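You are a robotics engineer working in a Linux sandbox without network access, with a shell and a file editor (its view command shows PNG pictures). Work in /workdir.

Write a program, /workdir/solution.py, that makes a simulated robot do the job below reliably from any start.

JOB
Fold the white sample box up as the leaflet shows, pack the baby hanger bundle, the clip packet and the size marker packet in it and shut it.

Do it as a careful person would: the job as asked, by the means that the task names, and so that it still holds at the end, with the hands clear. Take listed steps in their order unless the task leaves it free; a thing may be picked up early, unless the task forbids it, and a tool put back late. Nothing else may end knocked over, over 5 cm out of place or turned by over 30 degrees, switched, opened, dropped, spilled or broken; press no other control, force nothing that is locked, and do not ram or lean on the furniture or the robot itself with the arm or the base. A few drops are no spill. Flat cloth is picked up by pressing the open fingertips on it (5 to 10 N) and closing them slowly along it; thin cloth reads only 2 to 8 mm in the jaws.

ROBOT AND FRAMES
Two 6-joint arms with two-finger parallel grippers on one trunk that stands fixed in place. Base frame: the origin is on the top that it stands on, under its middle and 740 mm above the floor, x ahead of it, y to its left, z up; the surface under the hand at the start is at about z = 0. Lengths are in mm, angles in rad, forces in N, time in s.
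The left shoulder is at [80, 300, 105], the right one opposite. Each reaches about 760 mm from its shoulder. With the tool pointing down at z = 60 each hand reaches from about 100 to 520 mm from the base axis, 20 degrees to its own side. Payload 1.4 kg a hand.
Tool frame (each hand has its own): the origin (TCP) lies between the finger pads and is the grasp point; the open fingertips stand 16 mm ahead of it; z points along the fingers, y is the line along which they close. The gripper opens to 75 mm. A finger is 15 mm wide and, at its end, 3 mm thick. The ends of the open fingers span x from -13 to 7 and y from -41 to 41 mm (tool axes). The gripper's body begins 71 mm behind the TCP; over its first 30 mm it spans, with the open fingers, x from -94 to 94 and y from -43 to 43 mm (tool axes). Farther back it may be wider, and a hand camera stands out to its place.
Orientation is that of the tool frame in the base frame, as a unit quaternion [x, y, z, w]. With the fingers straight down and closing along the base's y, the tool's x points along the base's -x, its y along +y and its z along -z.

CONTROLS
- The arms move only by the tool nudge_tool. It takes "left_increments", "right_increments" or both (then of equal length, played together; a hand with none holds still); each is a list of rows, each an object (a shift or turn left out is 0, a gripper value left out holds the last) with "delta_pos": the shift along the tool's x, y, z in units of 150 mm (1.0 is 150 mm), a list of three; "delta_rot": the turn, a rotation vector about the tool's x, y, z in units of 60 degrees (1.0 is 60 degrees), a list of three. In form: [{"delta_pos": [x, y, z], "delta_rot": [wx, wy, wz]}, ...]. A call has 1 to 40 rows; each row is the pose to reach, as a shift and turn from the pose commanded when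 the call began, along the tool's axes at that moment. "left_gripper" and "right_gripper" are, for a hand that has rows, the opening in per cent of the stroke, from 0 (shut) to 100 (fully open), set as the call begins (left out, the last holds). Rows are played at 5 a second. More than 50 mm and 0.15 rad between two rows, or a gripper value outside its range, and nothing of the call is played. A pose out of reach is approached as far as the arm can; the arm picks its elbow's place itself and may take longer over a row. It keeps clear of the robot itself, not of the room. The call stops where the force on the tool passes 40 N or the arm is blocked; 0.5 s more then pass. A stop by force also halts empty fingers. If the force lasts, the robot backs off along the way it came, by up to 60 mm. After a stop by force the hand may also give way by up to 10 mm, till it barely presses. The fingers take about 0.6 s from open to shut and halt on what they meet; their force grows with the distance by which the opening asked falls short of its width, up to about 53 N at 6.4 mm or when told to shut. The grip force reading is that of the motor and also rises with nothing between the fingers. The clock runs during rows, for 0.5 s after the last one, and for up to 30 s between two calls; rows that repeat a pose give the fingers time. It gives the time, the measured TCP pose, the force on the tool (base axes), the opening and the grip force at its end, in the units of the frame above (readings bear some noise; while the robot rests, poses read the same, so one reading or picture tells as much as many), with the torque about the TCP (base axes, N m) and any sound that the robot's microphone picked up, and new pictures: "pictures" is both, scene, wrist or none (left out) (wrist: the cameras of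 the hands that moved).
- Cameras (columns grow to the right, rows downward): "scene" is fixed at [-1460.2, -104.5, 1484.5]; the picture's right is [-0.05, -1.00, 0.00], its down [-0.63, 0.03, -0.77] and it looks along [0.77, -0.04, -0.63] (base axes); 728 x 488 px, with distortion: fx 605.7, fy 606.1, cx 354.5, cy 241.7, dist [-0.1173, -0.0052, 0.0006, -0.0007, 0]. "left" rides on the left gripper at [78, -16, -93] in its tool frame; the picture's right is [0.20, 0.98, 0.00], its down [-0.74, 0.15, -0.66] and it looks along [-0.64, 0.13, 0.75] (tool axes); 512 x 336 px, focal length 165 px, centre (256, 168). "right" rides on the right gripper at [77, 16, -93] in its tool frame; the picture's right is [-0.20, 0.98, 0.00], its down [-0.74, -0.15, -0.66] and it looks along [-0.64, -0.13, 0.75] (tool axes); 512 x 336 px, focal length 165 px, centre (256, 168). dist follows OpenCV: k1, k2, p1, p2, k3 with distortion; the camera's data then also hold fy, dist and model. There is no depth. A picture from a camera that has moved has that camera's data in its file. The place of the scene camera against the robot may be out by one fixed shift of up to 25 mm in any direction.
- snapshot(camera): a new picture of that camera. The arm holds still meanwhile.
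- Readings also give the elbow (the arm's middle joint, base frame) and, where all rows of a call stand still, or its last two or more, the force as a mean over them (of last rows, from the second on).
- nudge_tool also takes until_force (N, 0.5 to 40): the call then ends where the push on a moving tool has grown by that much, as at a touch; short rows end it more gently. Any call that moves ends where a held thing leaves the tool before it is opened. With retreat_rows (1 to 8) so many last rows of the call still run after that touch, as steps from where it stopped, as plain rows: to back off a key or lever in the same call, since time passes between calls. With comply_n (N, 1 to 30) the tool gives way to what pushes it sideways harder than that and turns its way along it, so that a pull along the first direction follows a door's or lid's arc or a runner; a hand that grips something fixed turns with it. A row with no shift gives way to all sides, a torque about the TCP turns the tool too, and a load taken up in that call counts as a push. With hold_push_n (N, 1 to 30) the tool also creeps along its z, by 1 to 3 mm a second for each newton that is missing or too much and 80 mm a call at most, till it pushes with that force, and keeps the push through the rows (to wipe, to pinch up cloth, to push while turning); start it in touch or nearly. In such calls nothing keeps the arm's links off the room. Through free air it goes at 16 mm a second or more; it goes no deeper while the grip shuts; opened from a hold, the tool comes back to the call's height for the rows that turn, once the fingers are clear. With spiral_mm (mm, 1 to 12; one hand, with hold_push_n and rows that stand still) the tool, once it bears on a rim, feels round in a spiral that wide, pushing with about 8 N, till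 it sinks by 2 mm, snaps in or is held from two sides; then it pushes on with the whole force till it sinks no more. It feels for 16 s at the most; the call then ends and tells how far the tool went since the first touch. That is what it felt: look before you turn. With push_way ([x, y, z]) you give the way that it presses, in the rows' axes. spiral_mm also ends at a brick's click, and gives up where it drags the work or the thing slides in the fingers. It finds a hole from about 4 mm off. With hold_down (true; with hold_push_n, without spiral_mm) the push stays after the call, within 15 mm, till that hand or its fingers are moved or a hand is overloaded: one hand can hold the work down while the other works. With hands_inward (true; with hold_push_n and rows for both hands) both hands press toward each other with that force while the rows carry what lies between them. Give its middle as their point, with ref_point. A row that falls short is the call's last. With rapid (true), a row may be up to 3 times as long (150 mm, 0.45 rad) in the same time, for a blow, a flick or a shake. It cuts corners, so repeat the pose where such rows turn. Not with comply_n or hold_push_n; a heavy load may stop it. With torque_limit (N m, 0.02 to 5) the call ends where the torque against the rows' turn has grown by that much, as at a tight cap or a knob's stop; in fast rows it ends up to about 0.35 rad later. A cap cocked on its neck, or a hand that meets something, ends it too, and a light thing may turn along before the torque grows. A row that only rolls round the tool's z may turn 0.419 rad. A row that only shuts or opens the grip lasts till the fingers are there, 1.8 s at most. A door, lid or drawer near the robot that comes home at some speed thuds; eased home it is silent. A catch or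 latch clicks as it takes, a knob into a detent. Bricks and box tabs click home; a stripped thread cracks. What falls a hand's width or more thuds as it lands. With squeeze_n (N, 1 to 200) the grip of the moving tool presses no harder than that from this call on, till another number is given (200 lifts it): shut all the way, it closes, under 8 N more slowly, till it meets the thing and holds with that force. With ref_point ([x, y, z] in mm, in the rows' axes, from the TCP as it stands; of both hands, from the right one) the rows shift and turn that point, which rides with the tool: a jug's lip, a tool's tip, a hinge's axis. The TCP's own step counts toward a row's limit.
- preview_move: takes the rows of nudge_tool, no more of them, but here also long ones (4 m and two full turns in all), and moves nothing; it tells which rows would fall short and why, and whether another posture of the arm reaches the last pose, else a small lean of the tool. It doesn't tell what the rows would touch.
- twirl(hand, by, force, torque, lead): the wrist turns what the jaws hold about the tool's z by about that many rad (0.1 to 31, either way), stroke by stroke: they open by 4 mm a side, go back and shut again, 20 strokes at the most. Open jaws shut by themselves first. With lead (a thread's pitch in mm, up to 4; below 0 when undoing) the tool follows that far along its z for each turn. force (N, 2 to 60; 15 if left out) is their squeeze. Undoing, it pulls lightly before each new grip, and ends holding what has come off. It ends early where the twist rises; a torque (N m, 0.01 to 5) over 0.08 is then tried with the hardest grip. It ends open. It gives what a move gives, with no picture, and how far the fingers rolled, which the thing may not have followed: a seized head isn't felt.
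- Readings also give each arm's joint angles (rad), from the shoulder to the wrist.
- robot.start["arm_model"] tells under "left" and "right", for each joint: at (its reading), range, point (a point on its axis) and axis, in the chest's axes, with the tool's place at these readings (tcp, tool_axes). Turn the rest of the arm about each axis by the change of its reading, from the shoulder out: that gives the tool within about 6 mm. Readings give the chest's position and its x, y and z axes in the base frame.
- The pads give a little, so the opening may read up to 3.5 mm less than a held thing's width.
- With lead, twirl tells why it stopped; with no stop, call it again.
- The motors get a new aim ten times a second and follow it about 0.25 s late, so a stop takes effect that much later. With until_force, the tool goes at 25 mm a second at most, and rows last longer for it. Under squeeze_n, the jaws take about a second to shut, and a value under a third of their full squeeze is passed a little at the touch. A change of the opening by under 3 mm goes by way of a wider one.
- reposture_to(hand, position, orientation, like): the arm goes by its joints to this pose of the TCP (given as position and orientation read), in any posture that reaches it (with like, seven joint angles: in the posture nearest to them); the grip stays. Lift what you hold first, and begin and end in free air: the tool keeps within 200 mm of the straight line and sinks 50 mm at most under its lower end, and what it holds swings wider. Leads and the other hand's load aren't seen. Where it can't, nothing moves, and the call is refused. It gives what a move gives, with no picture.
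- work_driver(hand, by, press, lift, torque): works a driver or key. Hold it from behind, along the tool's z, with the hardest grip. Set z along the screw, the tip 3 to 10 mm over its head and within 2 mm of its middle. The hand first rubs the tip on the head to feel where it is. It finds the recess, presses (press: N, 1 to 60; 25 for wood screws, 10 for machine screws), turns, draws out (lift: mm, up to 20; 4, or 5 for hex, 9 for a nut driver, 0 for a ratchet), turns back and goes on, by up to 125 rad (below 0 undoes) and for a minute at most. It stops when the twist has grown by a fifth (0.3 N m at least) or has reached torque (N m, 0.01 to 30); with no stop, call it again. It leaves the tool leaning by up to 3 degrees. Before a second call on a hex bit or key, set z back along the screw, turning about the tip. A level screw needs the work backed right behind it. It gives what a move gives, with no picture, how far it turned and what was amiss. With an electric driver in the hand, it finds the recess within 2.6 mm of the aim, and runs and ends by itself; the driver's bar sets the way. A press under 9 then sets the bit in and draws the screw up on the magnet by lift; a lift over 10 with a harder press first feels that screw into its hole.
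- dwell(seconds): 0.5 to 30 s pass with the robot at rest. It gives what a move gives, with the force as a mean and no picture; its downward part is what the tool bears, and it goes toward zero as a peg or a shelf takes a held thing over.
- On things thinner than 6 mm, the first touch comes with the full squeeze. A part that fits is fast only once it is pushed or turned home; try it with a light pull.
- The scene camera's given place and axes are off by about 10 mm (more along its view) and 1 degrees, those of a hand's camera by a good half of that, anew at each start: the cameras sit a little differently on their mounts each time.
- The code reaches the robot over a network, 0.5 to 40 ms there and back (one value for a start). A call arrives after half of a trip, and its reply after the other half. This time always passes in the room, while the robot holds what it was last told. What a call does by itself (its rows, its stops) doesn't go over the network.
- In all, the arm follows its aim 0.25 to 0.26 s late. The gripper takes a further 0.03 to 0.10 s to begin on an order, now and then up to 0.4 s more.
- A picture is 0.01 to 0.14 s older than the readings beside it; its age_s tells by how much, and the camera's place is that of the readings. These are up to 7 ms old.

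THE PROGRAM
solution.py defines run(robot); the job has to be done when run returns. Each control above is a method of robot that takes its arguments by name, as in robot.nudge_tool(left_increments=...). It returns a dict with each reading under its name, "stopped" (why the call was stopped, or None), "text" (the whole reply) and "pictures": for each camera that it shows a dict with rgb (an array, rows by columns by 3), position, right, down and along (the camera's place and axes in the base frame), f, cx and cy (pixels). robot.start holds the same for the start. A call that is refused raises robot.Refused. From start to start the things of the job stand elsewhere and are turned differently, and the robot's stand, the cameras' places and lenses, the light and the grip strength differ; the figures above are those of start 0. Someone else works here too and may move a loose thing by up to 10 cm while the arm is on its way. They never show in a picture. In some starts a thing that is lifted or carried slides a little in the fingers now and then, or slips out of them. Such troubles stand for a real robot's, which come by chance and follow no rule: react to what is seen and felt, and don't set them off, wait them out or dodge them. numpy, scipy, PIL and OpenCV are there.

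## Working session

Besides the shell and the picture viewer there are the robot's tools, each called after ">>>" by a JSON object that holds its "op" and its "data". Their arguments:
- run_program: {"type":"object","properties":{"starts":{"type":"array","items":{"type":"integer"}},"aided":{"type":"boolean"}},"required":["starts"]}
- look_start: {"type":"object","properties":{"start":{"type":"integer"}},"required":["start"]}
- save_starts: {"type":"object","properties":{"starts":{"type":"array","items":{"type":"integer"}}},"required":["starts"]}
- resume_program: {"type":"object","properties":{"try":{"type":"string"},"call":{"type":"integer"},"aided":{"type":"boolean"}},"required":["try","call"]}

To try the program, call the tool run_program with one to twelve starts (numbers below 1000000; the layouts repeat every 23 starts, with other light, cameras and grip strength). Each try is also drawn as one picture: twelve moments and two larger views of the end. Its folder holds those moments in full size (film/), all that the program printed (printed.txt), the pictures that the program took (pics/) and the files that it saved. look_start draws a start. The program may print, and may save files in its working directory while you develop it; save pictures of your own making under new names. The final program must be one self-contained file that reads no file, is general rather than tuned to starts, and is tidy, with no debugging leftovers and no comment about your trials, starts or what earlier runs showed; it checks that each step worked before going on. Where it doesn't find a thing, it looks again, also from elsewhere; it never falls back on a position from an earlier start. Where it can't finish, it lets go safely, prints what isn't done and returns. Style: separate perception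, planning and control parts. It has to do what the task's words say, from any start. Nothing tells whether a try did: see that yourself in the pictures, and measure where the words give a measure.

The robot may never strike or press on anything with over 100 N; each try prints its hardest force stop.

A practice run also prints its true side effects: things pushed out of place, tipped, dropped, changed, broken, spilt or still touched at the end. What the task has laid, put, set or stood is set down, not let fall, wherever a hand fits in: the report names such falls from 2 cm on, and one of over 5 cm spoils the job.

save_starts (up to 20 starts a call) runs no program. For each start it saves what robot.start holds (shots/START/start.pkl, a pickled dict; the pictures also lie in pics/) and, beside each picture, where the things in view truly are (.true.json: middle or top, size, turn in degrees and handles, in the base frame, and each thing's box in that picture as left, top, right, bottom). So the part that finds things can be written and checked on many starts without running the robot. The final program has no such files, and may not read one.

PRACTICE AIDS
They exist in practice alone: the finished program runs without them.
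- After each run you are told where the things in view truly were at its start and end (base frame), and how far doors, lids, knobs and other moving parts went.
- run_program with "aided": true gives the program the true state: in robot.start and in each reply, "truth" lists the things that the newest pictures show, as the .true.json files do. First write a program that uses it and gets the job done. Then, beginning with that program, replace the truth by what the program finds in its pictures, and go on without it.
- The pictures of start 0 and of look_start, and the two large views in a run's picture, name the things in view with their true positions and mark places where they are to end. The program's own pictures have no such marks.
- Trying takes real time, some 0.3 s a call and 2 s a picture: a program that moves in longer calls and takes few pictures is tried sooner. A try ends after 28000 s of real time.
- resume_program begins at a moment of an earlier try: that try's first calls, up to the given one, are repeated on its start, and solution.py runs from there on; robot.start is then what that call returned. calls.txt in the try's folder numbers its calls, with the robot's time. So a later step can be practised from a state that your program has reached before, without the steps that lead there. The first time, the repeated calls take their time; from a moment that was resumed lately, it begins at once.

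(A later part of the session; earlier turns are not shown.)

```bash
cd /workdir && cat src/b_perception.py
```

```text
# ======================================================================================
# Perception: pictures
# ======================================================================================

FINGER_CORNERS = np.array([(x, y, z) for x, z, thick in ((-7, 16, 3), (7, 8, 3), (7, -55, 24), (-90, -67, 24))
                           for y in (0, thick)], float)
# Colours as (log of red over blue, log of green over both), reckoned from that of the table.
COLOURS = {'card': (0.49, 0.0), 'baby hanger bundle': (0.74, -0.34), 'clip packet': (0.23, 0.47),
           'size marker packet': (1.58, 0.03)}
USUAL_TABLE = np.array([-0.36, 0.04, 4.47])


def small_motion(values):
    return pose(cv2.Rodrigues(np.radians(values[:3]))[0], values[3:6])


def sample(image, pixels):
    flat = pixels.reshape(len(pixels), -1, 2).astype(np.float32)
    return cv2.remap(image, flat, None, cv2.INTER_LINEAR).reshape(pixels.shape[:-1])


class View:
    """A picture with its camera; for a hand's camera also the joint angles that were read."""

    def __init__(self, picture, screens, hand=None, joints=None, opening=0.0):
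        self.rgb, self.screens, self.hand, self.joints = picture['rgb'], screens, hand, joints
        self.size = np.array(self.rgb.shape[1::-1])
        self.focal = np.array([picture['f'], picture.get('fy', picture['f'])])
        self.centre = np.array([picture['cx'], picture['cy']]) - 0.5
        self.radial = np.array(picture.get('dist', np.zeros(2)))[:2]
        axes = np.stack([picture['right'], picture['down'], picture['along']], 1)
        self.given = pose(Rotation.from_matrix(axes).as_matrix(), picture['position'])
        self.free = np.ones(self.rgb.shape[:2], np.uint8)
        if hand:
            self.mount = inverse(tool_pose(hand, joints)) @ self.given
            self.hide_gripper(opening)
        self.blue = self.rgb[..., 2].astype(np.float32)
        self.off_table = self.rgb[..., 0] - 0.45 * self.blue

    def hide_gripper(self, opening):
        self.free = np.ones_like(self.free)
        for side in (1, -1):
            pixels = self.project(self.mount, (FINGER_CORNERS + (0, opening / 2, 0)) * (1, side, 1))[0]
            cv2.fillConvexPoly(self.free, cv2.convexHull(pixels.astype(np.int32)), 0)
        cv2.rectangle(self.free, (110, 262), (402, 336), 0, -1)
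        self.free = cv2.erode(self.free, cv2.getStructuringElement(cv2.MORPH_ELLIPSE, (27, 27)))

    def imagined(self, joints, screens):
        """The same camera at another posture."""
        other = copy.copy(self)
        other.joints, other.screens = joints, screens
        return other

    def camera(self, errors):
        """The true pose of the camera, given each hand's errors: six joint offsets and six of the camera's mount."""
        if not self.hand:
            return self.given
        error = errors[self.hand]
        return tool_pose(self.hand, self.joints + np.radians(error[:6])) @ self.mount @ small_motion(error[6:])

    def project(self, camera, points):
        local = (points - camera[:3, 3]) @ camera[:3, :3]
        flat = local[..., :2] / np.maximum(local[..., 2:], 1.0)
        if self.radial.any():
            squared = np.minimum((flat ** 2).sum(-1, keepdims=True), 1.0)
            flat = flat * (1 + self.radial[0] * squared + self.radial[1] * squared ** 2)
        return flat * self.focal + self.centre, local[..., 2]

    def rays(self, camera, pixels):
        flat = seen = (np.asarray(pixels, float) - self.centre) / self.focal
        for _ in range(5 if self.radial.any() else 0):
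            squared = (flat ** 2).sum(-1, keepdims=True)
            flat = seen / (1 + self.radial[0] * squared + self.radial[1] * squared ** 2)
        return unit(np.concatenate([flat, np.ones_like(flat[..., :1])], -1)) @ camera[:3, :3].T

    def usable(self, pixels, depth, border=6):
        inside = (depth > 15) & (pixels > border).all(-1) & (pixels < self.size - 1 - border).all(-1)
        index = np.where(inside[..., None], pixels, 0).astype(int)
        return inside & (self.free[index[..., 1], index[..., 0]] > 0)

    def screened(self, camera, rays):
        """Which rays meet a part of the robot."""
        offsets = self.screens[:, :3] - camera[:3, 3]
        along = rays @ offsets.T
        return ((along > 0) & ((offsets ** 2).sum(1) - along ** 2 < self.screens[:, 3] ** 2)).any(-1)

    def open_mask(self, camera, hidden_by=(), step=4):
        """The pixels that neither the robot nor the given slabs (with their frames) cover."""
        grid = np.stack(np.meshgrid(*[np.arange(step / 2, size, step) for size in self.size]), -1)
        rays = self.rays(camera, grid.reshape(-1, 2))
        covered = self.screened(camera, rays)
        for frame, slab in hidden_by:
            covered |= np.isfinite(slab.depth(frame, camera[:3, 3], rays))
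        mask = (~covered).reshape(grid.shape[:2]).astype(np.uint8)
        return cv2.resize(mask, tuple(self.size), interpolation=cv2.INTER_NEAREST) * self.free

    def tints(self):
        """Colour and brightness of each pixel, reckoned from those of the table."""
        logs = np.log(cv2.GaussianBlur(self.rgb.astype(np.float32), (0, 0), 0.6) + 3)
        red, green, blue = np.moveaxis(logs, -1, 0)
        tints = np.stack([red - blue, green - (red + blue) / 2, logs.mean(-1)], -1)
        plain = tints[::4, ::4][(np.abs(tints[::4, ::4, 1]) < 0.2) & (tints[::4, ::4, 2] > 3.5)]
        bluest = np.percentile(plain[:, 0], 3) if len(plain) else 0.0
        table = np.median(plain[plain[:, 0] < bluest + 0.22], 0) if bluest < -0.12 else USUAL_TABLE
        return tints - table.astype(np.float32)


def card_evidence(view):
    """For each pixel: 1 where it looks like card, -1 where like the table, 0 where like neither."""
    tints = view.tints()
    share = tints[..., 0] / COLOURS['card'][0]
    plausible = np.clip(2 - np.abs(tints[..., 1]) / 0.1, 0, 1) * np.clip((1.5 - share) / 0.2, 0, 1)
    evidence = np.clip(2.6 * (share - 0.5), -1, 1) * plausible
    return np.where(evidence > 0, evidence * np.clip(tints[..., 2] / 0.4, 0, 1), evidence)


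def item_mask(view, name):
    """The pixels that have a thing's colour; for a packet also what is printed on it."""
    tints, colour = view.tints(), np.array(COLOURS[name], np.float32)
    distance = np.linalg.norm((tints[..., :2] - colour) * (0.5, 1), axis=-1)
    others = np.min([np.linalg.norm((tints[..., :2] - other) * (0.5, 1), axis=-1)
                     for other in ((0, 0), COLOURS['card'], (0.85, 0.05))], 0)
    mask = ((distance < others) & (distance < 0.3) & (tints[..., 2] > -1.7)).astype(np.uint8)
    if ITEMS[name].solid:
        joined = cv2.morphologyEx(mask, cv2.MORPH_CLOSE, np.ones((5, 5), np.uint8))
        for contour in cv2.findContours(joined, cv2.RETR_EXTERNAL, cv2.CHAIN_APPROX_SIMPLE)[0]:
            cv2.fillConvexPoly(mask, cv2.convexHull(contour), 1)
    return mask


# ======================================================================================
# Perception: where a shape lies
# ======================================================================================

class Sight(NamedTuple):
    """A view, its camera's pose, and for each pixel the evidence for or against a thing."""
    view: View
    camera: np.ndarray
    evidence: np.ndarray

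    def at(self, points):
        pixels, depth = self.view.project(self.camera.astype(np.float32), points.astype(np.float32))
        return sample(self.evidence, np.clip(pixels, -9, 9999)) * (depth > 15)


def card_sight(view, errors, hidden_by=()):
    camera = view.camera(errors)
    return Sight(view, camera, (card_evidence(view) * view.open_mask(camera, hidden_by)).astype(np.float32))


def item_sight(view, errors, name, hidden_by=()):
    camera = view.camera(errors)
    mask = item_mask(view, name)
    evidence = (2.0 * mask - 1) * np.maximum(view.open_mask(camera, hidden_by), mask * view.free)
    return Sight(view, camera, evidence.astype(np.float32))


def rim_points(shape, margin, count):
    """Random points near the edges of a shape's slabs."""
    random = np.random.default_rng(0)
    lengths = [np.linalg.norm(slab.sides, axis=1) for _, slab in shape]
    total, points = sum(each.sum() for each in lengths), []
    for (frame, slab), each in zip(shape, lengths):
        side = random.choice(len(each), int(count * each.sum() / total) + 1, p=each / each.sum())
        along, out, up = random.uniform((0, -margin, slab.low[2]), (1, margin, slab.high[2]), (len(side), 3)).T
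        points.append(apply(frame, slab.outline[side] + along[:, None] * slab.sides[side]
                            + out[:, None] * slab.outward[side] + up[:, None] * Z))
    points = np.vstack(points)
    return points[points[:, 2] > -1]


def silhouette_weights(shape, points, eye):
    """Positive for the points that the shape covers as seen from an eye, negative for the others."""
    rays = unit(points - eye)
    covered = np.any([np.isfinite(slab.depth(frame, eye, rays)) for frame, slab in shape], 0)
    return np.where(covered, 0.5 / max(covered.sum(), 1), -0.5 / max((~covered).sum(), 1))


def search_place(sights, shape, guess, reach, yaw_reach, step, finest, count=260):
    """The place near a guess where a shape fits the evidence best, and how well (1 for each perfect view)."""
    radius = np.linalg.norm(outline_points(shape)[:, :2], axis=1).max()
    centre, middle_yaw = guess[:3, 3], yaw_of(guess)
    while True:
        points, yaw_step = rim_points(shape, max(2.5 * step, 5.0), count), np.degrees(1.3 * step / radius)
        offsets = step * np.arange(-np.ceil(reach / step), np.ceil(reach / step) + 1)
        grid = centre + np.array([(x, y, 0) for x in offsets for y in offsets if np.hypot(x, y) <= reach + step])
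        best = (-np.inf,)
        for yaw in middle_yaw + np.linspace(-yaw_reach, yaw_reach, 2 * int(np.ceil(yaw_reach / yaw_step)) + 1):
            place = flat_pose(*centre[:2], yaw)
            spread = (grid - centre)[:, None] + apply(place, points)
            scores = sum(sight.at(spread) @ silhouette_weights(shape, points, apply(inverse(place), sight.camera[:3, 3]))
                         for sight in sights)
            best = max(best, (scores.max(), yaw, *grid[scores.argmax()]))
        score, middle_yaw, centre = best[0], best[1], np.array(best[2:])
        if step <= finest:
            return flat_pose(*centre[:2], middle_yaw), score
        reach, yaw_reach, step, count = 1.6 * step, 1.6 * yaw_step, max(step / 2.5, finest), max(count, 700)


def item_spots(sight, name):
    """Where a view shows patches of a thing's colour and about its size: (pixel count, place) of each."""
    mask = cv2.morphologyEx((sight.evidence > 0).astype(np.uint8), cv2.MORPH_CLOSE, np.ones((3, 3), np.uint8))
    count, labels = cv2.connectedComponents(mask)
    size = np.ptp(outline_points(ITEMS[name].shape)[:, 0])
    table = np.abs(sight.view.tints()[..., :2]).max(-1) < 0.2
    eye, spots = sight.camera[:3, 3], []
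    for label in np.flatnonzero(np.bincount(labels.ravel(), minlength=count)[1:] >= 12) + 1:
        patch = (labels == label).astype(np.uint8)
        rays = sight.view.rays(sight.camera, np.argwhere(patch)[:, ::-1])
        if rays[:, 2].max() > -0.12:
            continue
        points = eye + rays * ((ITEM_HEIGHT / 2 - eye[2]) / rays[:, 2:])
        middle, extent = cv2.minAreaRect(points[:, :2].astype(np.float32))[:2]
        ring = cv2.dilate(patch, np.ones((11, 11), np.uint8)) > cv2.dilate(patch, np.ones((3, 3), np.uint8))
        near = min(np.linalg.norm(ARM_BASE[hand][:2] - middle) for hand in HANDS) < 850
        if near and 0.35 * size < max(extent) < 1.5 * size + 45 and table[ring].mean() > 0.25:
            spots.append((len(points), flat_pose(*middle, 0.0)))
    return spots


def find_item(sight, name, guess, reach):
    """The place of a thing in one view, or None."""
    place, score = search_place([sight], ITEMS[name].shape, guess, reach, 90 if ITEMS[name].solid else 180,
                                7.0, 1.0, count=160)
    return place if score > 0.4 else None


def table_share(sights, points):
    """For rows of points: the share of each row that some view shows as bare table."""
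    return (np.min([sight.at(points) for sight in sights], 0) < -0.5).mean(-1)


# ======================================================================================
# Perception: the edges of the box
# ======================================================================================

# Expected size of a hand's errors: joint offsets (degrees), then the camera mount's turn (degrees) and shift.
ERROR_SPREAD = np.array([1.5] * 3 + [2.0] * 3 + [0.6] * 3 + [3.0] * 3)


def make_edge_marks(spacing=5.0):
    """Points along the panels' edges: panel, point, outward normal, and whether the card is cut there."""
    marks, flat = [], Box(np.eye(4)).shape()
    for index, (name, panel) in enumerate(PANELS.items()):
        for start, side, normal in zip(panel.outline, panel.sides, panel.outward):
            count = int(np.linalg.norm(side) / spacing)
            points = start + np.arange(1, count)[:, None] / max(count, 1) * side
            creased = np.any([slab.holds(frame, apply(flat[index][0], points + 0.6 * normal)) for frame, slab in flat], 0)
            tabs = (name == 'inner wall') & (np.abs(np.abs(points[:, 0]) - 62.5) < 22) & (normal[1] > 0.9)
            marks += [(index, *point, *normal, not crease) for point, crease in zip(points[~tabs], creased[~tabs])]
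    marks = np.array(marks)
    return marks[:, 0].astype(int), marks[:, 1:4], marks[:, 4:7], marks[:, 7] > 0


MARK_PANEL, MARK_POINT, MARK_NORMAL, MARK_CUT = make_edge_marks()


def panel_depths(frames, eye, rays):
    return np.stack([panel.depth(frame, eye, rays) for frame, panel in zip(frames, PANELS.values())], 1)


def placed(frames, panels, points):
    return np.einsum('nij,nj->ni', frames[panels, :3, :3], points) + frames[panels, :3, 3]


class Edges:
    """The edges of the box that a view should show: outlines against the table, and dark cut rims on card."""

    def __init__(self, view, camera, frames, leaflet):
        middles = placed(frames, MARK_PANEL, MARK_POINT)
        pixels, depth = view.project(camera, middles)
        marks = np.flatnonzero(view.usable(pixels, depth))
        middles, pixels, depth = middles[marks], pixels[marks], depth[marks]
        panel, axes, eye = MARK_PANEL[marks], frames[MARK_PANEL[marks], :3, :3], camera[:3, 3]
        outward, face = np.einsum('nij,nj->ni', axes, MARK_NORMAL[marks]), axes[:, :, 2]
        tangent = view.project(camera, middles + np.cross(outward, face))[0] - pixels
        normal = unit(tangent[:, ::-1] * (1, -1) + 1e-9)

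        def across(step):
            return ((view.project(camera, middles + step)[0] - pixels) * normal).sum(1)

        normal *= np.where(across(outward) < 0, -1, 1)[:, None]
        half = across(face * CARD / 2)
        rim = np.abs(half)[:, None]
        rays = view.rays(camera, pixels)
        distance = np.linalg.norm(middles - eye, axis=1)
        front = panel_depths(frames, eye, rays)
        front[np.arange(len(marks)), panel] = np.inf
        behind = panel_depths(frames, eye, view.rays(camera, pixels + (rim + 3) * normal)).min(1)
        clear = (front.min(1) > distance - 4) & ~view.screened(camera, rays)
        outline = np.isinf(behind) & (across(20 * outward) + 2 * rim[:, 0] > 3)
        if leaflet is not None:
            outline &= np.all([np.isinf(slab.depth(leaflet @ frame, eye, rays)) for frame, slab in LEAFLET], 0)
        cut = (np.isfinite(behind) & (behind > distance + 4) & MARK_CUT[marks] & (rim[:, 0] > 0.5)
               & ((outward * rays).sum(1) < -0.3))
        keep = clear & (outline | cut)
        shifts = np.where(outline, np.sign(half) * CARD / 2, 0)
        self.view, self.panel, self.outline = view, panel[keep], outline[keep]
        self.points = (MARK_POINT[marks] + shifts[:, None] * Z)[keep]
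        self.pixels = (pixels + (rim * normal) * outline[:, None])[keep]
        self.normals, self.rim = normal[keep], rim[keep]
        # Points that crowd together in the picture tell no more than one.
        self.weights = np.minimum(np.linalg.norm(tangent, axis=1) * 2, 1)[keep] * np.where(self.outline, 1.0, 0.6)

    def profiles(self, reach):
        """Steps across each edge, how much the picture looks like the edge there, and where it is sharpest."""
        steps = np.arange(-reach, reach + 0.01, 0.25)

        def along(image, offset):
            return sample(image, self.pixels[:, None] + (steps + offset)[..., None] * self.normals[:, None])

        card, blue = self.view.off_table, self.view.blue
        inner, outer = along(card, -1.5), along(card, 1.5)
        contrast = (inner - outer) / (np.abs(inner) + np.abs(outer) + 14)
        slope = along(card, -0.75) - along(card, 0.75)
        dark = along(blue, -self.rim / 2) + along(blue, self.rim / 2)
        flank = 2 * np.minimum(along(blue, -self.rim - 2), along(blue, self.rim + 2))
        ridge = 2.5 * (flank - dark) / (flank + 20)
        outline = self.outline[:, None]
        return steps, np.where(outline, contrast, ridge), np.where(outline, slope, ridge)

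    def match(self, reach):
        """Find each edge within a reach (pixels) of where it should be."""
        self.likeness, self.misses = np.zeros((2, len(self.panel)))
        if len(self.panel):
            steps, likeness, sharpness = self.profiles(reach + 1)
            best = (likeness * (1 - 0.3 * (steps / (reach + 1)) ** 2)).argmax(1)
            weights = np.where(np.abs(steps - steps[best][:, None]) <= 1.5, np.maximum(sharpness, 0), 0)
            weights = np.maximum(weights - 0.6 * weights.max(1, keepdims=True), 0) + 1e-9
            self.misses, self.likeness = weights @ steps / weights.sum(1), likeness.max(1)
        self.found = (self.likeness > 0.27) & (np.abs(self.misses) < reach + 0.5)
        return self

    def moved(self, camera, frames):
        """How far each edge lies across its first place, for another camera or other panel frames."""
        pixels = self.view.project(camera, placed(frames, self.panel, self.points))[0]
        return ((pixels - self.pixels) * self.normals).sum(1)


class Unknowns:
    """What a fit may change: the box's place, some creases and the errors of some hands."""

    def __init__(self, box, errors, creases=(), hands=(), place_spread=30.0):
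        self.box, self.errors, self.creases, self.hands = box, errors, list(creases), hands
        self.names = ['x', 'y', 'yaw'] + self.creases
        self.start = np.concatenate([np.zeros(3), [box.angles[name] for name in creases]]
                                    + [errors[hand] for hand in hands])
        self.centre = np.r_[self.start[:len(self.names)], np.zeros(12 * len(hands))]
        self.spread = np.concatenate([place_spread * np.array([1, 1, 0.35]), [12.0] * len(creases)]
                                     + [ERROR_SPREAD for _ in hands])

    def state(self, x):
        first = len(self.names)
        return (Box(self.box.place @ flat_pose(*x[:3]), self.box.angles | dict(zip(self.creases, x[3:first]))),
                self.errors | dict(zip(self.hands, x[first:].reshape(-1, 12))))

    def linearise(self, x, views, leaflet, step=0.02):
        """For each view: its edges, and how each moves across the picture with each unknown."""
        box, errors = self.state(x)
        frames, first = box.frames(), len(self.names)
        trials = [self.state(x + change) for change in step * np.eye(len(x))]
        other_frames = [trial.frames() for trial, _ in trials[:first]]
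        for view in views:
            camera = view.camera(errors)
            edges = Edges(view, camera, frames, leaflet)
            columns = [edges.moved(camera, each) for each in other_frames]
            columns += [edges.moved(view.camera(each), frames) for _, each in trials[first:]]
            yield edges, (np.array(columns) - edges.moved(camera, frames)).T / step


class Fit:
    """The unknowns fitted to the edges in some views, with the doubt in each and how well the pictures agree."""

    def __init__(self, unknowns, views, leaflet, reaches):
        x, prior = unknowns.start, unknowns.spread ** -2.0
        for reach in reaches:
            self.seen, slopes = zip(*unknowns.linearise(x, views, leaflet))
            misses = np.concatenate([edges.match(reach).misses for edges in self.seen])
            counted = np.concatenate([edges.found * edges.weights for edges in self.seen])
            slopes, step = np.vstack(slopes), np.zeros(len(x))
            for width in np.geomspace(reach / 1.5, max(reach / 5, 0.6), 6):
                weights = 0.25 * counted / (1 + ((slopes @ step - misses) / width) ** 2) ** 2
                self.information = slopes.T @ (slopes * weights[:, None]) + np.diag(prior)
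                step = np.linalg.solve(self.information, slopes.T @ (misses * weights) - (x - unknowns.centre) * prior)
            x = x + step
        self.box, self.errors = unknowns.state(x)
        self.doubt = dict(zip(unknowns.names, np.sqrt(np.diag(np.linalg.inv(self.information)))))
        self.panel = np.concatenate([edges.panel for edges in self.seen])
        self.weights = np.concatenate([edges.weights for edges in self.seen])
        self.agrees = (counted > 0) & (np.abs(slopes @ step - misses) < 1.6)

    def agreement(self, names=PANELS):
        """The share of the expected edge points of these panels that the pictures show."""
        weights = self.weights * np.isin(self.panel, [list(PANELS).index(name) for name in names])
        return weights @ self.agrees / (weights.sum() + 3)


def scan_crease(views, errors, box, leaflet, name, span):
    """The angle, within a span of the expected one, at which a crease fits the pictures best."""
    changes = np.arange(-span, span + 0.1, 3.0)
    cameras, scores = [view.camera(errors) for view in views], []
    for change in changes:
        frames = box.folded({name: box.angles[name] + change}).frames()
        seen = [Edges(view, camera, frames, leaflet).match(2) for view, camera in zip(views, cameras)]
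        scores.append(sum(edges.weights @ (edges.found * (1 - (edges.misses / 4) ** 2) - 0.3) for edges in seen))
    return box.angles[name] + changes[np.argmax(scores - 1.5 * (changes / span) ** 2)]


def read_box(views, errors, box, leaflet, spans):
    """Fit the box's place and the creases in spans, which tells for each how far off it may be."""
    box = Fit(Unknowns(box, errors), views, leaflet, (12, 7, 4)).box
    for name in CREASES:
        if spans.get(name, 0) > 6:
            box = box.folded({name: scan_crease(views, errors, box, leaflet, name, spans[name])})
    return Fit(Unknowns(box, errors, spans), views, leaflet, (5, 3, 2))
```

```bash
cd /workdir && cat src/c_planning.py
```

```text
# ======================================================================================
# Planning: clearance and free paths
# ======================================================================================

# Spheres (x, y, z, radius) round the gripper and round one finger, in tool axes.
BODY_SPHERES = np.array([(x, y, -88, 19) for x in (-76, -45, -14) for y in (-25, 25)]
                        + [(x, y, -77, 7) for x in (-88, -66, -44, -22, 0) for y in (-37, 37)]
                        + [(-45, 0, -115, 35), (-45, 0, -145, 35), (30, 0, -108, 20), (58, 0, -104, 20)], float)
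CAMERA_SPHERE = {'left': (80, -16, -100, 24), 'right': (80, 16, -100, 24)}
FINGER_SPHERES = np.array([(2, 3, -15, 4), (-16, 3, -15, 4), (-34, 3, -15, 4), (-2, 8, -40, 8), (-28, 8, -40, 8),
                           (-54, 8, -40, 8), (-5, 12, -60, 12), (-38, 12, -60, 12), (-72, 12, -60, 12)], float)
POLE_SPHERES = np.array([(0, 0, 10, 55), (0, 0, 60, 40)] + [(-0.3 * z, 0, z, 32) for z in range(100, 600, 40)], float)
BASE_RADIUS = 42.0
JOINT_LEVERS = np.array([400.0, 380.0, 330.0, 200.0, 160.0, 90.0])


def arm_spheres(hand, q, opening):
    """Centres and radii of spheres that cover an arm from its shoulder to near its fingertips."""
    points, axes, tool = chain(hand, q)
    fingers = FINGER_SPHERES + (0, opening / 2, 0, 0)
    on_tool = np.vstack([fingers, fingers * (1, -1, 1, 1), BODY_SPHERES, CAMERA_SPHERE[hand]])
    centres = [on_tool[:, :3] @ np.swapaxes(tool[..., :3, :3], -1, -2) + tool[..., None, :3, 3]]
    radii = [on_tool[:, 3]]
    shoulder, elbow, pitch, wrist = (points[..., k, None, :] for k in range(1, 5))
    forearm = elbow + 0.057 * (pitch - elbow) - 0.231 * np.cross(axes[..., 2, None, :], pitch - elbow)
    motor = wrist + 66 * axes[..., 4, None, :]
    for start, end, shares, radius in ((wrist, motor, (0, 0.5, 1), 38), (motor, pitch, (0.5, 1), 38),
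                                       (pitch, forearm, (0.2, 0.4, 0.6, 0.8, 1), 34),
                                       (elbow, shoulder, (0, 0.2, 0.4, 0.6, 0.8), 38)):
        shares = np.array(shares, float)[:, None]
        centres.append(start * (1 - shares) + end * shares)
        radii.append(np.full(len(shares), radius))
    return np.concatenate(centres, -2), np.concatenate(radii)


def segment_distance(points, start, end):
    way = end - start
    share = np.clip(((points - start) * way).sum(-1) / (way * way).sum(-1), 0, 1)
    return np.linalg.norm(points - start - share[..., None] * way, axis=-1)


def self_clearance(hand, q):
    """How far the hand stays outside the zone that the robot keeps free round its upper arm and base."""
    points, _, tool = chain(hand, q)
    marks = np.array([(*CAMERA_SPHERE[hand][:3], 72, 92), (-94, 0, -88, 124, 135), (0, 0, -88, 104, 115),
                      (0, 40, 0, 80, 92), (0, -40, 0, 80, 92)], float)
    places = marks[:, :3] @ np.swapaxes(tool[..., :3, :3], -1, -2) + tool[..., None, :3, 3]
    to_arm = segment_distance(places, points[..., None, 1, :], points[..., None, 2, :]) - marks[:, 3]
    to_base = segment_distance(places, ARM_BASE[hand] - 150 * Z, ARM_BASE[hand]) - marks[:, 4]
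    return np.minimum(np.minimum(to_arm, to_base).min(-1), 3 * (156 - np.degrees(q[..., 2])))


def base_spheres(hand):
    return np.array([(*ARM_BASE[hand][:2], z, BASE_RADIUS) for z in (20, 60, 110)])


def standing_spheres(hand, q, opening):
    centres, radii = arm_spheres(hand, q, opening)
    return np.c_[centres, radii]


def sphere_distance(points, spheres):
    return (np.linalg.norm(points[..., None, :] - spheres[:, :3], axis=-1) - spheres[:, 3]).min(-1)


def leaflet_distance(points, leaflet):
    if leaflet is None:
        return np.full(points.shape[:-1], 1e3)
    x, y, z = np.moveaxis((points - leaflet[:3, 3]) @ leaflet[:3, :3], -1, 0)
    face = z * sind(LEAFLET_LEAN) - (y + LEAFLET_DEPTH / 2) * cosd(LEAFLET_LEAN)
    return beyond(np.stack([np.abs(x) - LEAFLET_WIDTH / 2, np.maximum(face, y - LEAFLET_DEPTH / 2),
                            z - LEAFLET_HEIGHT], -1))


def box_distance(points, box, touched=()):
    nearest = np.full(points.shape[:-1], 1e3)
    for (name, panel), frame in zip(PANELS.items(), [] if box is None else box.frames()):
        if name not in touched:
            nearest = np.minimum(nearest, panel.distance(frame, points))
    return nearest


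class World:
    """What is known of the things on the table and of the arms."""

    def __init__(self):
        self.box = self.leaflet = None
        self.items = {}
        self.errors = {hand: np.zeros(12) for hand in HANDS}
        self.bodies = {}

    def distance(self, hand, points, box, touched=(), alone=False):
        """How far points of an arm are from the table, the leaflet, the box and the rest of the robot."""
        other = other_hand(hand)
        robot = np.vstack([POLE_SPHERES, base_spheres(other)] + ([] if alone else [self.bodies[other]]))
        return np.min([points[..., 2], sphere_distance(points, robot), leaflet_distance(points, self.leaflet),
                       box_distance(points, box, touched)], 0)

    def clearance(self, hand, q, opening, box, touched=(), alone=False):
        centres, radii = arm_spheres(hand, q, opening)
        return (self.distance(hand, centres, box, touched, alone) - radii).min(-1)

    def room(self, hand, q, opening, load=()):
        """The clearance for travel, which also counts the fingertips and the points of a load (tool axes)."""
        tool = tool_pose(hand, q)
        points = np.array([FINGERTIP + (0, side * (opening / 2 + 1.5), 0) for side in (-1, 0, 1)] + list(load))
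        points = points @ np.swapaxes(tool[..., :3, :3], -1, -2) + tool[..., None, :3, 3]
        tips = np.minimum(self.distance(hand, points, self.box) - 5, points[..., 2] - ITEM_HEIGHT).min(-1)
        if len(load):
            own = np.concatenate([segment_distance(points, *np.moveaxis(chain(hand, q)[0][..., None, 1:3, :], -2, 0)),
                                  sphere_distance(points, base_spheres(hand)) + 40], -1)
            tips = np.minimum(tips, own.min(-1) - 40)
        return np.min([tips, self.clearance(hand, q, opening, self.box), self_clearance(hand, q)], 0)

    def screens(self, hand=None):
        """Spheres round the parts of the robot that may stand in a camera's picture."""
        return np.vstack([POLE_SPHERES] + [base_spheres(each) for each in HANDS]
                         + [self.bodies[each][-10 if each == hand else 0:] for each in HANDS])

    def item_points(self, name, place=None):
        return apply(self.items[name] if place is None else place, outline_points(ITEMS[name].shape))

    def ground_room(self, points, without=()):
        """How far points (in rows) stay from the leaflet, the trunk and the things on the table."""
        room = np.minimum(leaflet_distance(points, self.leaflet), sphere_distance(points, POLE_SPHERES[:2]))
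        for name in set(self.items) - set(without):
            room = np.minimum(room, sphere_distance(points, np.insert(self.item_points(name), 3, 4.0, 1)))
        return room.min(-1)


def joint_line(hand, postures, shift_a_row=36.0, turn_a_row=7.0):
    """Rows along straight lines in joint space."""
    rows = []
    for a, b in zip(postures, postures[1:]):
        tools = tool_pose(hand, np.linspace(a, b, 7))
        steps = np.array([gap(A, B) for A, B in zip(tools, tools[1:])]).max(0) * 6
        count = int(max(steps[0] / shift_a_row, steps[1] / turn_a_row, np.degrees(np.abs(b - a).max()) / 9)) + 1
        rows += list(np.linspace(a, b, count + 1)[1:])
    return np.array(rows)


def find_path(room, start, goal, wanted=18.0):
    """Postures from start to goal between which room(postures) stays large: a roadmap that is checked lazily."""
    ends = np.array([start, goal])
    at_ends = room(ends) - 2

    def free(q):
        away = np.linalg.norm((q[:, None] - ends) * JOINT_LEVERS, axis=-1)
        return room(q) >= np.minimum((at_ends + 0.1 * away).min(1), wanted)

    def leg_free(a, b):
        return free(np.linspace(a, b, int(np.linalg.norm((b - a) * JOINT_LEVERS) / 12) + 3)).all()

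    if leg_free(start, goal):
        return [start, goal]
    random = np.random.default_rng(0)
    for count in (300, 900, 2000):
        shares = random.choice([0, 0, 0.3, 0.5, 0.7, 1, 1], (count, 1))
        spread = random.choice([20, 50, 90, 140], (count, 1)) / JOINT_LEVERS * random.normal(size=(count, 6))
        nodes = np.clip(start * (1 - shares) + goal * shares + spread, JOINT_LOW + 0.08, JOINT_HIGH - 0.08)
        nodes = np.vstack([ends, nodes[free(nodes)]])
        lengths = distance_matrix(nodes * JOINT_LEVERS, nodes * JOINT_LEVERS)
        costs, good = lengths * (1 + lengths / 400), set()
        for _ in range(count // 2):
            before = dijkstra(costs, indices=1, return_predecessors=True)[1]
            route = [0]
            while before[route[-1]] >= 0:
                route.append(before[route[-1]])
            for a, b in set(zip(route, route[1:])) - good:
                if leg_free(nodes[a], nodes[b]):
                    good.add((a, b))
                else:
                    costs[a, b] = costs[b, a] = 0
            if route[-1] != 1:
                break
            if good.issuperset(zip(route, route[1:])):
                path = [start]
                while len(route) > 1:
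                    far = next(k for k in range(len(route) - 1, 0, -1) if k == 1 or leg_free(path[-1], nodes[route[k]]))
                    route = route[far:]
                    path.append(nodes[route[0]])
                return path
    return None


def free_path(world, hand, start, goal, opening, load=()):
    path = find_path(lambda q: world.room(hand, q, opening, load), start, goal)
    if path is None:
        raise Failure(f'no free path for the {hand} arm')
    return joint_line(hand, path)


# ======================================================================================
# Planning: where to look from
# ======================================================================================

def pan_posture(hand, bearing):
    """A posture close to the arm's base from which its camera looks out over the table."""
    return joints_for(hand, flat_pose(*ARM_BASE[hand][:2], bearing) @ shift(250, 0, 140) @ DOWN)


def view_postures(world, view, focus, start, distances, count):
    """Free postures, near ones first, from which a hand's camera has a point in its picture."""
    azimuth, elevation, distance, roll, nod, side = np.random.default_rng(count).uniform(
        (0, 30, distances[0], -180, -28, -22), (360, 88, distances[1], 180, 4, 22), (6000, 6)).T
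    axes = Rotation.from_euler('ZX', np.c_[azimuth, -90 - elevation], degrees=True)
    cameras = np.tile(np.eye(4), (len(azimuth), 1, 1))
    cameras[:, :3, 3] = focus - distance[:, None] * axes.apply(Z)
    cameras[:, :3, :3] = (axes * Rotation.from_euler('ZXY', np.c_[roll, nod, side], degrees=True)).as_matrix()
    postures = joints_for(view.hand, cameras @ inverse(view.mount))
    postures = postures[joint_margin(postures) > 9]
    postures = postures[world.room(view.hand, postures, STROKE) > 25]
    order = np.argsort(travel_cost(postures, start))
    return postures[np.r_[order[:count // 2], order[count // 2::max(1, len(order) * 2 // count)]][:count]]


def travel_cost(postures, start):
    return np.linalg.norm((postures - start) * JOINT_LEVERS, axis=-1) / 400


def view_gains(world, view, unknowns, postures):
    """For each posture: the information about the unknowns that a picture from there should give."""
    views = [view.imagined(q - np.radians(world.errors[view.hand][:6]), world.screens(view.hand)) for q in postures]
    for each, q in zip(views, postures):
        each.screens = np.vstack([each.screens[:-20], world.bodies[other_hand(view.hand)],
                                  standing_spheres(view.hand, q, STROKE)[-10:]])
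    return np.array([0.25 * slopes.T @ (slopes * edges.weights[:, None])
                     for edges, slopes in unknowns.linearise(unknowns.start, views, world.leaflet)])


# ======================================================================================
# Planning: choosing among ways to do an action
# ======================================================================================

POOR = 6.0


class Key(NamedTuple):
    """A pose that an action passes, the box at that time, the panels it may touch and its push (force, point)."""
    tool: np.ndarray
    opening: float
    box: Box
    touched: tuple = ()
    push: tuple = (np.zeros(3), FINGERTIP)


class Choice:
    """The options for one action of a hand; keys(option) gives the poses that it passes."""

    def __init__(self, hand, options, keys, dislike=lambda option: 0.0):
        self.hand, self.options = hand, list(options)
        table = [keys(option) for option in self.options]
        self.keys = table[0]
        self.tools = np.array([[key.tool for key in row] for row in table])
        self.pushes = np.array([[key.push for key in row] for row in table])
        self.dislikes = np.array([dislike(option) for option in self.options])

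    def key_costs(self, world, motion=np.eye(4), alone=False):
        """For each option and key: a cost for being near to joint limits and to obstacles, with all moved."""
        postures = joints_for(self.hand, motion @ self.tools)
        costs = np.where(joint_margin(postures) < -3, 1000.0, 0.0)
        for k, key in enumerate(self.keys):
            open_options = np.flatnonzero(costs[:, :k + 1].max(1) < 1000)
            q, (forces, points) = postures[open_options, k], np.moveaxis(self.pushes[open_options, k], 1, 0)
            commands = (q - np.radians(world.errors[self.hand][:6])
                        + joint_give(self.hand, q, forces @ motion[:3, :3].T, points))
            clearance = world.clearance(self.hand, q, key.opening, key.box.moved(motion @ key.box.place), key.touched, alone)
            shares = np.array([(joint_margin(commands) - 1) / 12, clearance / 16, self_clearance(self.hand, commands) / 20])
            costs[open_options, k] = (np.maximum(0, 1 - shares) ** 2 + 4 * (shares < 0)).sum(0)
        return costs

    def best(self, world, motion=np.eye(4), alone=False):
        costs = self.key_costs(world, motion, alone).sum(1) + self.dislikes
        return costs.min(), self.options[costs.argmin()]


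def work_place(along, across, yaw):
    """A place in the strip of table that runs out from the trunk, past the right arm."""
    return turn(Z, -43) @ flat_pose(along, across, yaw + 43)


def box_room(world, box, place, without=()):
    return world.ground_room(apply(place, outline_points(box.shape(), 20.0)), without)


def choose_place(world, box, wanted, actions, without=()):
    """Where the box should lie for some actions: where it lies if that will do, else near the wanted place."""
    choices = actions(box.moved(np.eye(4)))

    def cost(place):
        room = box_room(world, box, place, without)
        return sum(choice.best(world, place, alone=True)[0] for choice in choices) + max(0.0, 25 - room) / 5
< truncated lines 295-311 >
...aw_of(goal) - yaw_of(start))
    shares = np.linspace(0, 1, int(max(gap(start, goal)[0] / 50, abs(turning) / 12)) + 3)
    enough = min(12.0, box_room(world, box, start, without), box_room(world, box, goal, without))
    for change in [turning] + [turning - 360 * np.sign(turning)] * int(abs(turning) > 120):
        for bend in (0, -20, 20, -40, 40, -60, 60):
            middles = (start[:3, 3] + shares[:, None] * (goal - start)[:3, 3]
                       + np.minimum(1, 2 * np.sin(np.pi * shares))[:, None] * work_place(0, bend, 0)[:3, 3])
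            route = [flat_pose(*middle[:2], yaw_of(start) + change * share) for middle, share in zip(middles, shares)]
            room = min(box_room(world, box, place, without) for place in route)
            routes.append((max(0.0, enough - room) + abs(bend) / 20 + abs(change) / 100, route))
    return min(routes, key=lambda each: each[0])[1][1:]


# ======================================================================================
# Planning: how the hand meets the box
# ======================================================================================

PALM = np.array([-90.0, 0.0, -71.0])
LEANS = (-30, -15, 0, 15, 30)
GRIP_PLACES = ({name: (-55, -28, 0, 28, 55) for name in SIDES + ('tuck',)} | {name: (-22, 0, 22) for name in WINGS}
               | {name: (-30, -15, 0, 15, 30) for name in FRONT})


class Style(NamedTuple):
    """How the jaws stand across a crease: how far along it, leaning along it, and which finger is the inner one."""
    along: float
    lean: float
    flip: int

    def tool(self, frame, y, z, tilt=0.0, opening=0.0):
        """The tool with its inner fingertip at (y, z) of a crease frame, tilted inward."""
        return (frame @ shift(self.along, y, z) @ turn(X, tilt) @ shift(y=opening / 2) @ turn(Y, self.lean)
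                @ turn(Z, 180 * self.flip) @ DOWN @ shift(*-FINGERTIP))

    def holding(self, crease, angle, radius, lead=0.0):
        """The tool in line with a panel, its fingertips at a distance from the crease."""
        return self.tool(crease @ turn(X, angle - 90), -CARD / 2, radius, lead, CARD)

    def inner(self, opening):
        return FINGERTIP + (0, (1 if self.flip else -1) * opening / 2, 0)

    def pressing(self, force, opening):
        return -force * Z, self.inner(opening)

    def dislike(self):
        return 0.01 * abs(self.lean) + 0.002 * abs(self.along)


def styles(name, leans=LEANS):
    return [Style(*each) for each in itertools.product(GRIP_PLACES[name], leans, (0, 1))]


def reaching(hand, point, pitch, roll=0.0):
    """The tool with its fingertips at a point, pitched outward from the arm's base."""
    bearing = np.degrees(np.arctan2(*(point - ARM_BASE[hand])[1::-1]))
    return shift(*point) @ turn(Z, bearing) @ turn(Y, -pitch) @ turn(Z, roll) @ DOWN @ shift(*-FINGERTIP)


def stroke_choice(box, name):
    """One fingertip presses beside the crease, the other takes the panel's edge, and the hand rolls inward."""
    crease, length = box.crease(name), PANELS[name].length
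    touched = FRONT if name in FRONT else (name,)
    return Choice('right', styles(name, (-10, 0, 10) if name in FRONT else LEANS), lambda style: [
        Key(style.tool(crease, -3, 1.5, -3, 70), 70, box, touched, style.pressing(21, 70)),
        Key(style.tool(crease, 0, 1.5, 30, length), length, box, touched, style.pressing(21, length)),
        Key(style.tool(crease, 0, 1.5, 60, length), length, box, touched, style.pressing(21, length)),
        Key(style.holding(crease, 90, length + 15), 50, box, touched)], Style.dislike)


SIDE_OVER, SIDE_GRIP = 147.0, 30.0


def side_choice(box, name):
    crease = box.crease(name)
    return Choice('right', styles(name), lambda style: [
        Key(style.holding(crease, 72, 80), 44, box, (name,)), Key(style.holding(crease, 72, SIDE_GRIP), 44, box, (name,)),
        Key(style.holding(crease, SIDE_OVER, SIDE_GRIP, 4), 3, box.folded({name: SIDE_OVER}), (name,))], Style.dislike)


WING_OVER, WING_GRIP, WING_TILT = 162.0, 34.0, 46.0
WING_OPENING = (WING_GRIP * sind(WING_OVER) - 1.5 * cosd(WING_OVER) - 1.5) / sind(WING_TILT) - 3


def wing_pressed(style, crease):
    """The inner fingertip stands on the lid, and the outer one holds the wing nearly flat above it."""
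    y, z = apply(turn(X, WING_OVER), (0, WING_GRIP, -1.5))[1:]
    return style.tool(crease, y - WING_OPENING * cosd(WING_TILT), z - WING_OPENING * sind(WING_TILT), WING_TILT, WING_OPENING)


def wing_choice(box, name):
    crease = box.crease(name)
    return Choice('right', styles(name), lambda style: [
        Key(style.holding(crease, 72, 72), 44, box, (name,)), Key(style.holding(crease, 72, WING_GRIP), 44, box, (name,)),
        Key(wing_pressed(style, crease), WING_OPENING, box, (name,))], Style.dislike)


EAR_OVER = 150.0


class EarWay(NamedTuple):
    """The hand takes an ear from above, askew if the wrist needs that, and turns it as far as end."""
    lean: float
    flip: int
    askew: float
    end: float

    def tool(self, box, name, angle, depth=30.0, askew=0.0):
        crease = box.crease(name)
        up = np.sign(crease[2, 0])
        style = Style(up * (27 - depth), up * self.lean, self.flip)
        slant_outward = style.holding(crease, 0, 30)[:3, 0] @ crease[:3, 1] < 0
        return style.holding(crease, angle, 30 if slant_outward else 46, askew)


def ear_rest(most):
    return 0.63 * most - 10


def ear_choice(box, name):
    now, touched = box.angles[name], (name, PANELS[name].parent)
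    ends = [end for end in (EAR_OVER, 125, 110, 95, 80) if ear_rest(end) > now + 10 or end == EAR_OVER]
    ways = [EarWay(*each) for each in itertools.product((60, 75, 90, 105, 120), (0, 1), (0, 12, 24), ends)]
    return Choice('right', ways, lambda way: [
        Key(way.tool(box, name, now, -12, way.askew), 50, box, touched),
        Key(way.tool(box, name, now, 30, way.askew), 50, box, touched),
        Key(way.tool(box, name, (now + way.askew + way.end) / 2), 3, box, touched),
        Key(way.tool(box, name, way.end + 2), 3, box, touched),
        Key(way.tool(box, name, max(ear_rest(way.end), now + way.askew), -12), 20, box, touched)],
        lambda way: 0.02 * (abs(way.lean - 90) + way.askew + EAR_OVER - way.end) + 0.5 * (way.end < EAR_OVER))


def pin_choice(box, spots):
    """The left hand presses on the flat lid, so that the box stays where it is."""
    def keys(option):
        tool = reaching('left', apply(box.place, (*option[0], CARD)), option[1])
        return [Key(shift(z=30) @ tool, 0, box), Key(tool, 0, box, (), (-25 * Z, FINGERTIP))]
    return Choice('left', itertools.product(spots, (0, 15, 25, 35)), keys,
                  lambda option: 0.005 * option[1] + 0.1 * spots.index(option[0]))


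def break_choice(box):
    """As a stroke, for the front wall: the outer finger takes it behind the upright inner wall."""
    crease = box.crease('front wall')
    return Choice('right', styles('front wall', (-10, 0, 10)), lambda style: [
        Key(style.tool(crease, 30, 70, 0, 75), 75, box, FRONT),
        Key(style.tool(crease, -3, 1.5, 0, 75), 75, box, FRONT, style.pressing(22, 75)),
        *[Key(style.tool(crease, -3, 1.5, tilt, 68), 68, box, FRONT, style.pressing(22, 68)) for tilt in (29, 48)]],
        Style.dislike)


def holding_front(style, box, front, total, radius=24.0):
    """The tool on the inner wall, with the front wall at one angle and the inner wall's slope at another."""
    crease = box.folded({'front wall': front}).crease('inner wall')
    return style.holding(crease, total - front - box.angles['wall top'], radius)


def front_raising(box):
    return np.linspace((box.angles['front wall'], sum(box.angles[name] for name in FRONT)), (90, 142), 6)


def front_choice(box):
    steps = front_raising(box)
    return Choice('right', styles('front wall', (-10, 0, 10)), lambda style: [
        Key(holding_front(style, box, *steps[0], 62), 55, box, FRONT),
        *[Key(holding_front(style, box, *step), 3, box, FRONT) for step in steps[::2]],
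        Key(holding_front(style, box, *steps[-1]), 3, box, FRONT),
        Key(holding_front(style, box, 48, 112, 62), 24, box, FRONT)], Style.dislike)


ROLL_OPENING = 50.0


def rolling_tools(style, box):
    """The inner fingertip pushes the inner wall over; the first pose is just short of it."""
    crease, angles = box.crease('front wall'), np.array([box.angles[name] for name in FRONT])
    steps = [(*angles, 17, 0, 18)]
    steps += [(front, angles[1] + k / 2, min(angles[2] + 4 * k, 78), 17 + k, -k, 1.5)
              for k, front in enumerate(np.linspace(angles[0], 90, 6)[1:], 1)]
    steps += [(90, 12, 78, 25, -5, 1.5), (90, 13, 93, 28, -5, 1.5), (90, 15, 105, 31, -5, 1.5)]
    tools = []
    for *state, along, tilt, off in steps:
        point = apply(inverse(crease) @ box.folded(dict(zip(FRONT, state))).panel('inner wall'), (0, along, -off))
        tools.append(style.tool(crease, point[1] + 3 * max(0.0, sind(sum(state))), point[2], tilt, ROLL_OPENING))
    return tools


def straddling(style, box, opening, height, palm=0.0):
    """The outer finger against the front wall; with palm = 1 the hand leans so that its body meets the wall's top."""
    side = -1 if style.flip else 1
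    leaned = Style(-side * 35 * palm, style.lean + palm * (side * 24 - style.lean), style.flip)
    return leaned.tool(box.crease('front wall'), 1.5 - opening, height, 0, opening)


def roll_choice(box):
    return Choice('right', [Style(0, lean, flip) for lean in (-10, 0, 10) for flip in (0, 1)], lambda style: [
        *[Key(tool, ROLL_OPENING, box, FRONT) for tool in rolling_tools(style, box)[::4]],
        Key(straddling(style, box, 10, 27), 10, box, FRONT),
        Key(straddling(style, box, 10, 18, 1), 10, box, FRONT + FRONT_EARS + SIDES, (-32 * Z, PALM))], Style.dislike)


def wall_tool(style, box, name, radius=34.0):
    if name == 'front wall':
        return style.tool(box.crease(name), -8.3, radius, 0, 10)
    return style.holding(box.crease(name), box.angles[name], radius)


def wall_choice(box, name, later):
    """The hand takes a wall and follows it through later states of the box."""
    touched = FRONT + FRONT_EARS if name == 'front wall' else (name,)
    return Choice('right', styles(name, (-45, *LEANS, 45)), lambda style: [
        Key(wall_tool(style, box, name, 78), 36, box, touched),
        *[Key(wall_tool(style, each, name, radius), 24, each, touched) for each in [box] + later for radius in (34, 70)]],
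        Style.dislike)


def plan_carry(world, box, route):
    """The wall, the style and the part of a route through which one grip can slide the box."""
    plans = []
    for name in SIDES:
        if box.angles[name] > 45:
            choice = wall_choice(box, name, [box.moved(place) for place in route])
            costs = np.maximum.accumulate(choice.key_costs(world), 1)[:, 4::2] + choice.dislikes[:, None]
            costs += 3.0 * np.arange(len(route))[::-1] ** 0.5
            option, last = np.unravel_index(costs.argmin(), costs.shape)
            plans.append((costs.min(), name, choice.options[option], route[:last + 1]))
    if not plans or min(plans)[0] >= 1000:
        raise Failure('no wall of the box can be gripped')
    return min(plans)[1:]


TIP_ANGLE = 88.0


def tip_choice(box):
    return wall_choice(box, 'front wall', [box.tipped(TIP_ANGLE / 2), box.tipped(TIP_ANGLE)])


# ======================================================================================
# Planning: the things to pack
# ======================================================================================

PACKED = {'baby hanger bundle': [flat_pose(0, 27.5, 0)],
          'clip packet': [flat_pose(56, -23, yaw) for yaw in (90, -90)],
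          'size marker packet': [flat_pose(-56, -23, yaw) for yaw in (90, -90)]}
HOVER = 80.0


def item_tool(style, name, place, height=2.5):
    return style.tool(place @ shift(y=ITEMS[name].grip_y), 0, height)


def item_opening(name):
    return min(STROKE, ITEMS[name].width + 28)


def transfer_choice(world, hand, name, start, targets, dislikes=None):
    """The hand takes a thing at one place and sets it down at one of the targets, with the same grip."""
    dislikes = np.zeros(len(targets)) if dislikes is None else dislikes
    grips = [Style(0, lean, flip) for lean in (-38, -25, -12, 0, 12, 25) for flip in (0, 1)]
    grips = [style._replace(lean=-style.lean) if style.flip else style for style in grips]
    width = ITEMS[name].width
    return Choice(hand, itertools.product(grips, range(len(targets))), lambda option: [
        Key(item_tool(option[0], name, place, height), opening, world.box)
        for place, opening in ((start, item_opening(name)), (targets[option[1]], width + 10))
        for height in (HOVER, 2.5)], lambda option: option[0].dislike() + dislikes[option[1]])


def free_spots(world, sights, name, boxes, centre):
    """Places for a thing on bare table, clear of the other things and of the box in all the given states."""
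    radius = np.linalg.norm(outline_points(ITEMS[name].shape)[:, :2], axis=1).max()
    disc = np.array([(r * cosd(a), r * sind(a), 1.0) for r in (radius / 2, radius) for a in range(0, 360, 30)])
    middles = centre[:3, 3] + np.array([(x, y, 0) for x in range(-240, 241, 20) for y in range(-240, 241, 20)])
    points = middles[:, None] + disc
    room = np.min([world.ground_room(points, [name]) - 20]
                  + [sphere_distance(points, base_spheres(hand)).min(1) - 60 for hand in HANDS]
                  + [box_distance(points, box).min(1) for box in boxes], 0)
    bare = table_share(sights, points * (1, 1, 0))
    costs = np.linalg.norm(middles - centre[:3, 3], axis=1) / 100 + np.maximum(0, 25 - room) / 5 + 8 * (1 - bare)
    return [middles[k] for k in np.argsort(costs)[:1]]


def spot_targets(spots):
    return [flat_pose(*spot[:2], yaw) for spot in spots for yaw in range(0, 360, 30)]


def drag_choice(world, hand, name):
    """The shut fingers press on a thing that is too far to be gripped and draw it nearer."""
    start, points = world.items[name], world.item_points(name)
    top = apply(start, (0, ITEMS[name].grip_y, ITEM_HEIGHT))
    inward = unit((ARM_BASE[hand] - top) * (1, 1, 0))
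    ways = [length * apply(turn(Z, angle), inward) for length in (50, 90, 130, 170) for angle in (0, 20, -20, 40, -40)]

    def dislike(option):
        swept = points + np.linspace(0.3, 1, 5)[:, None, None] * option[0]
        room = min(world.ground_room(swept, [name]).min(), box_distance(swept, world.box).min())
        left = np.linalg.norm((top + option[0] - ARM_BASE[hand])[:2])
        return max(0.0, 20 - room) / 3 + max(0.0, left - 450) / 50 + 0.01 * (option[1] + abs(option[2]))

    return Choice(hand, itertools.product(ways, (15, 30, 42, 55, 65), (0, 80, -80)), lambda option: [
        Key(reaching(hand, top + step, *option[1:]), 0, world.box) for step in (30 * Z, 0 * Z, option[0])], dislike)
```

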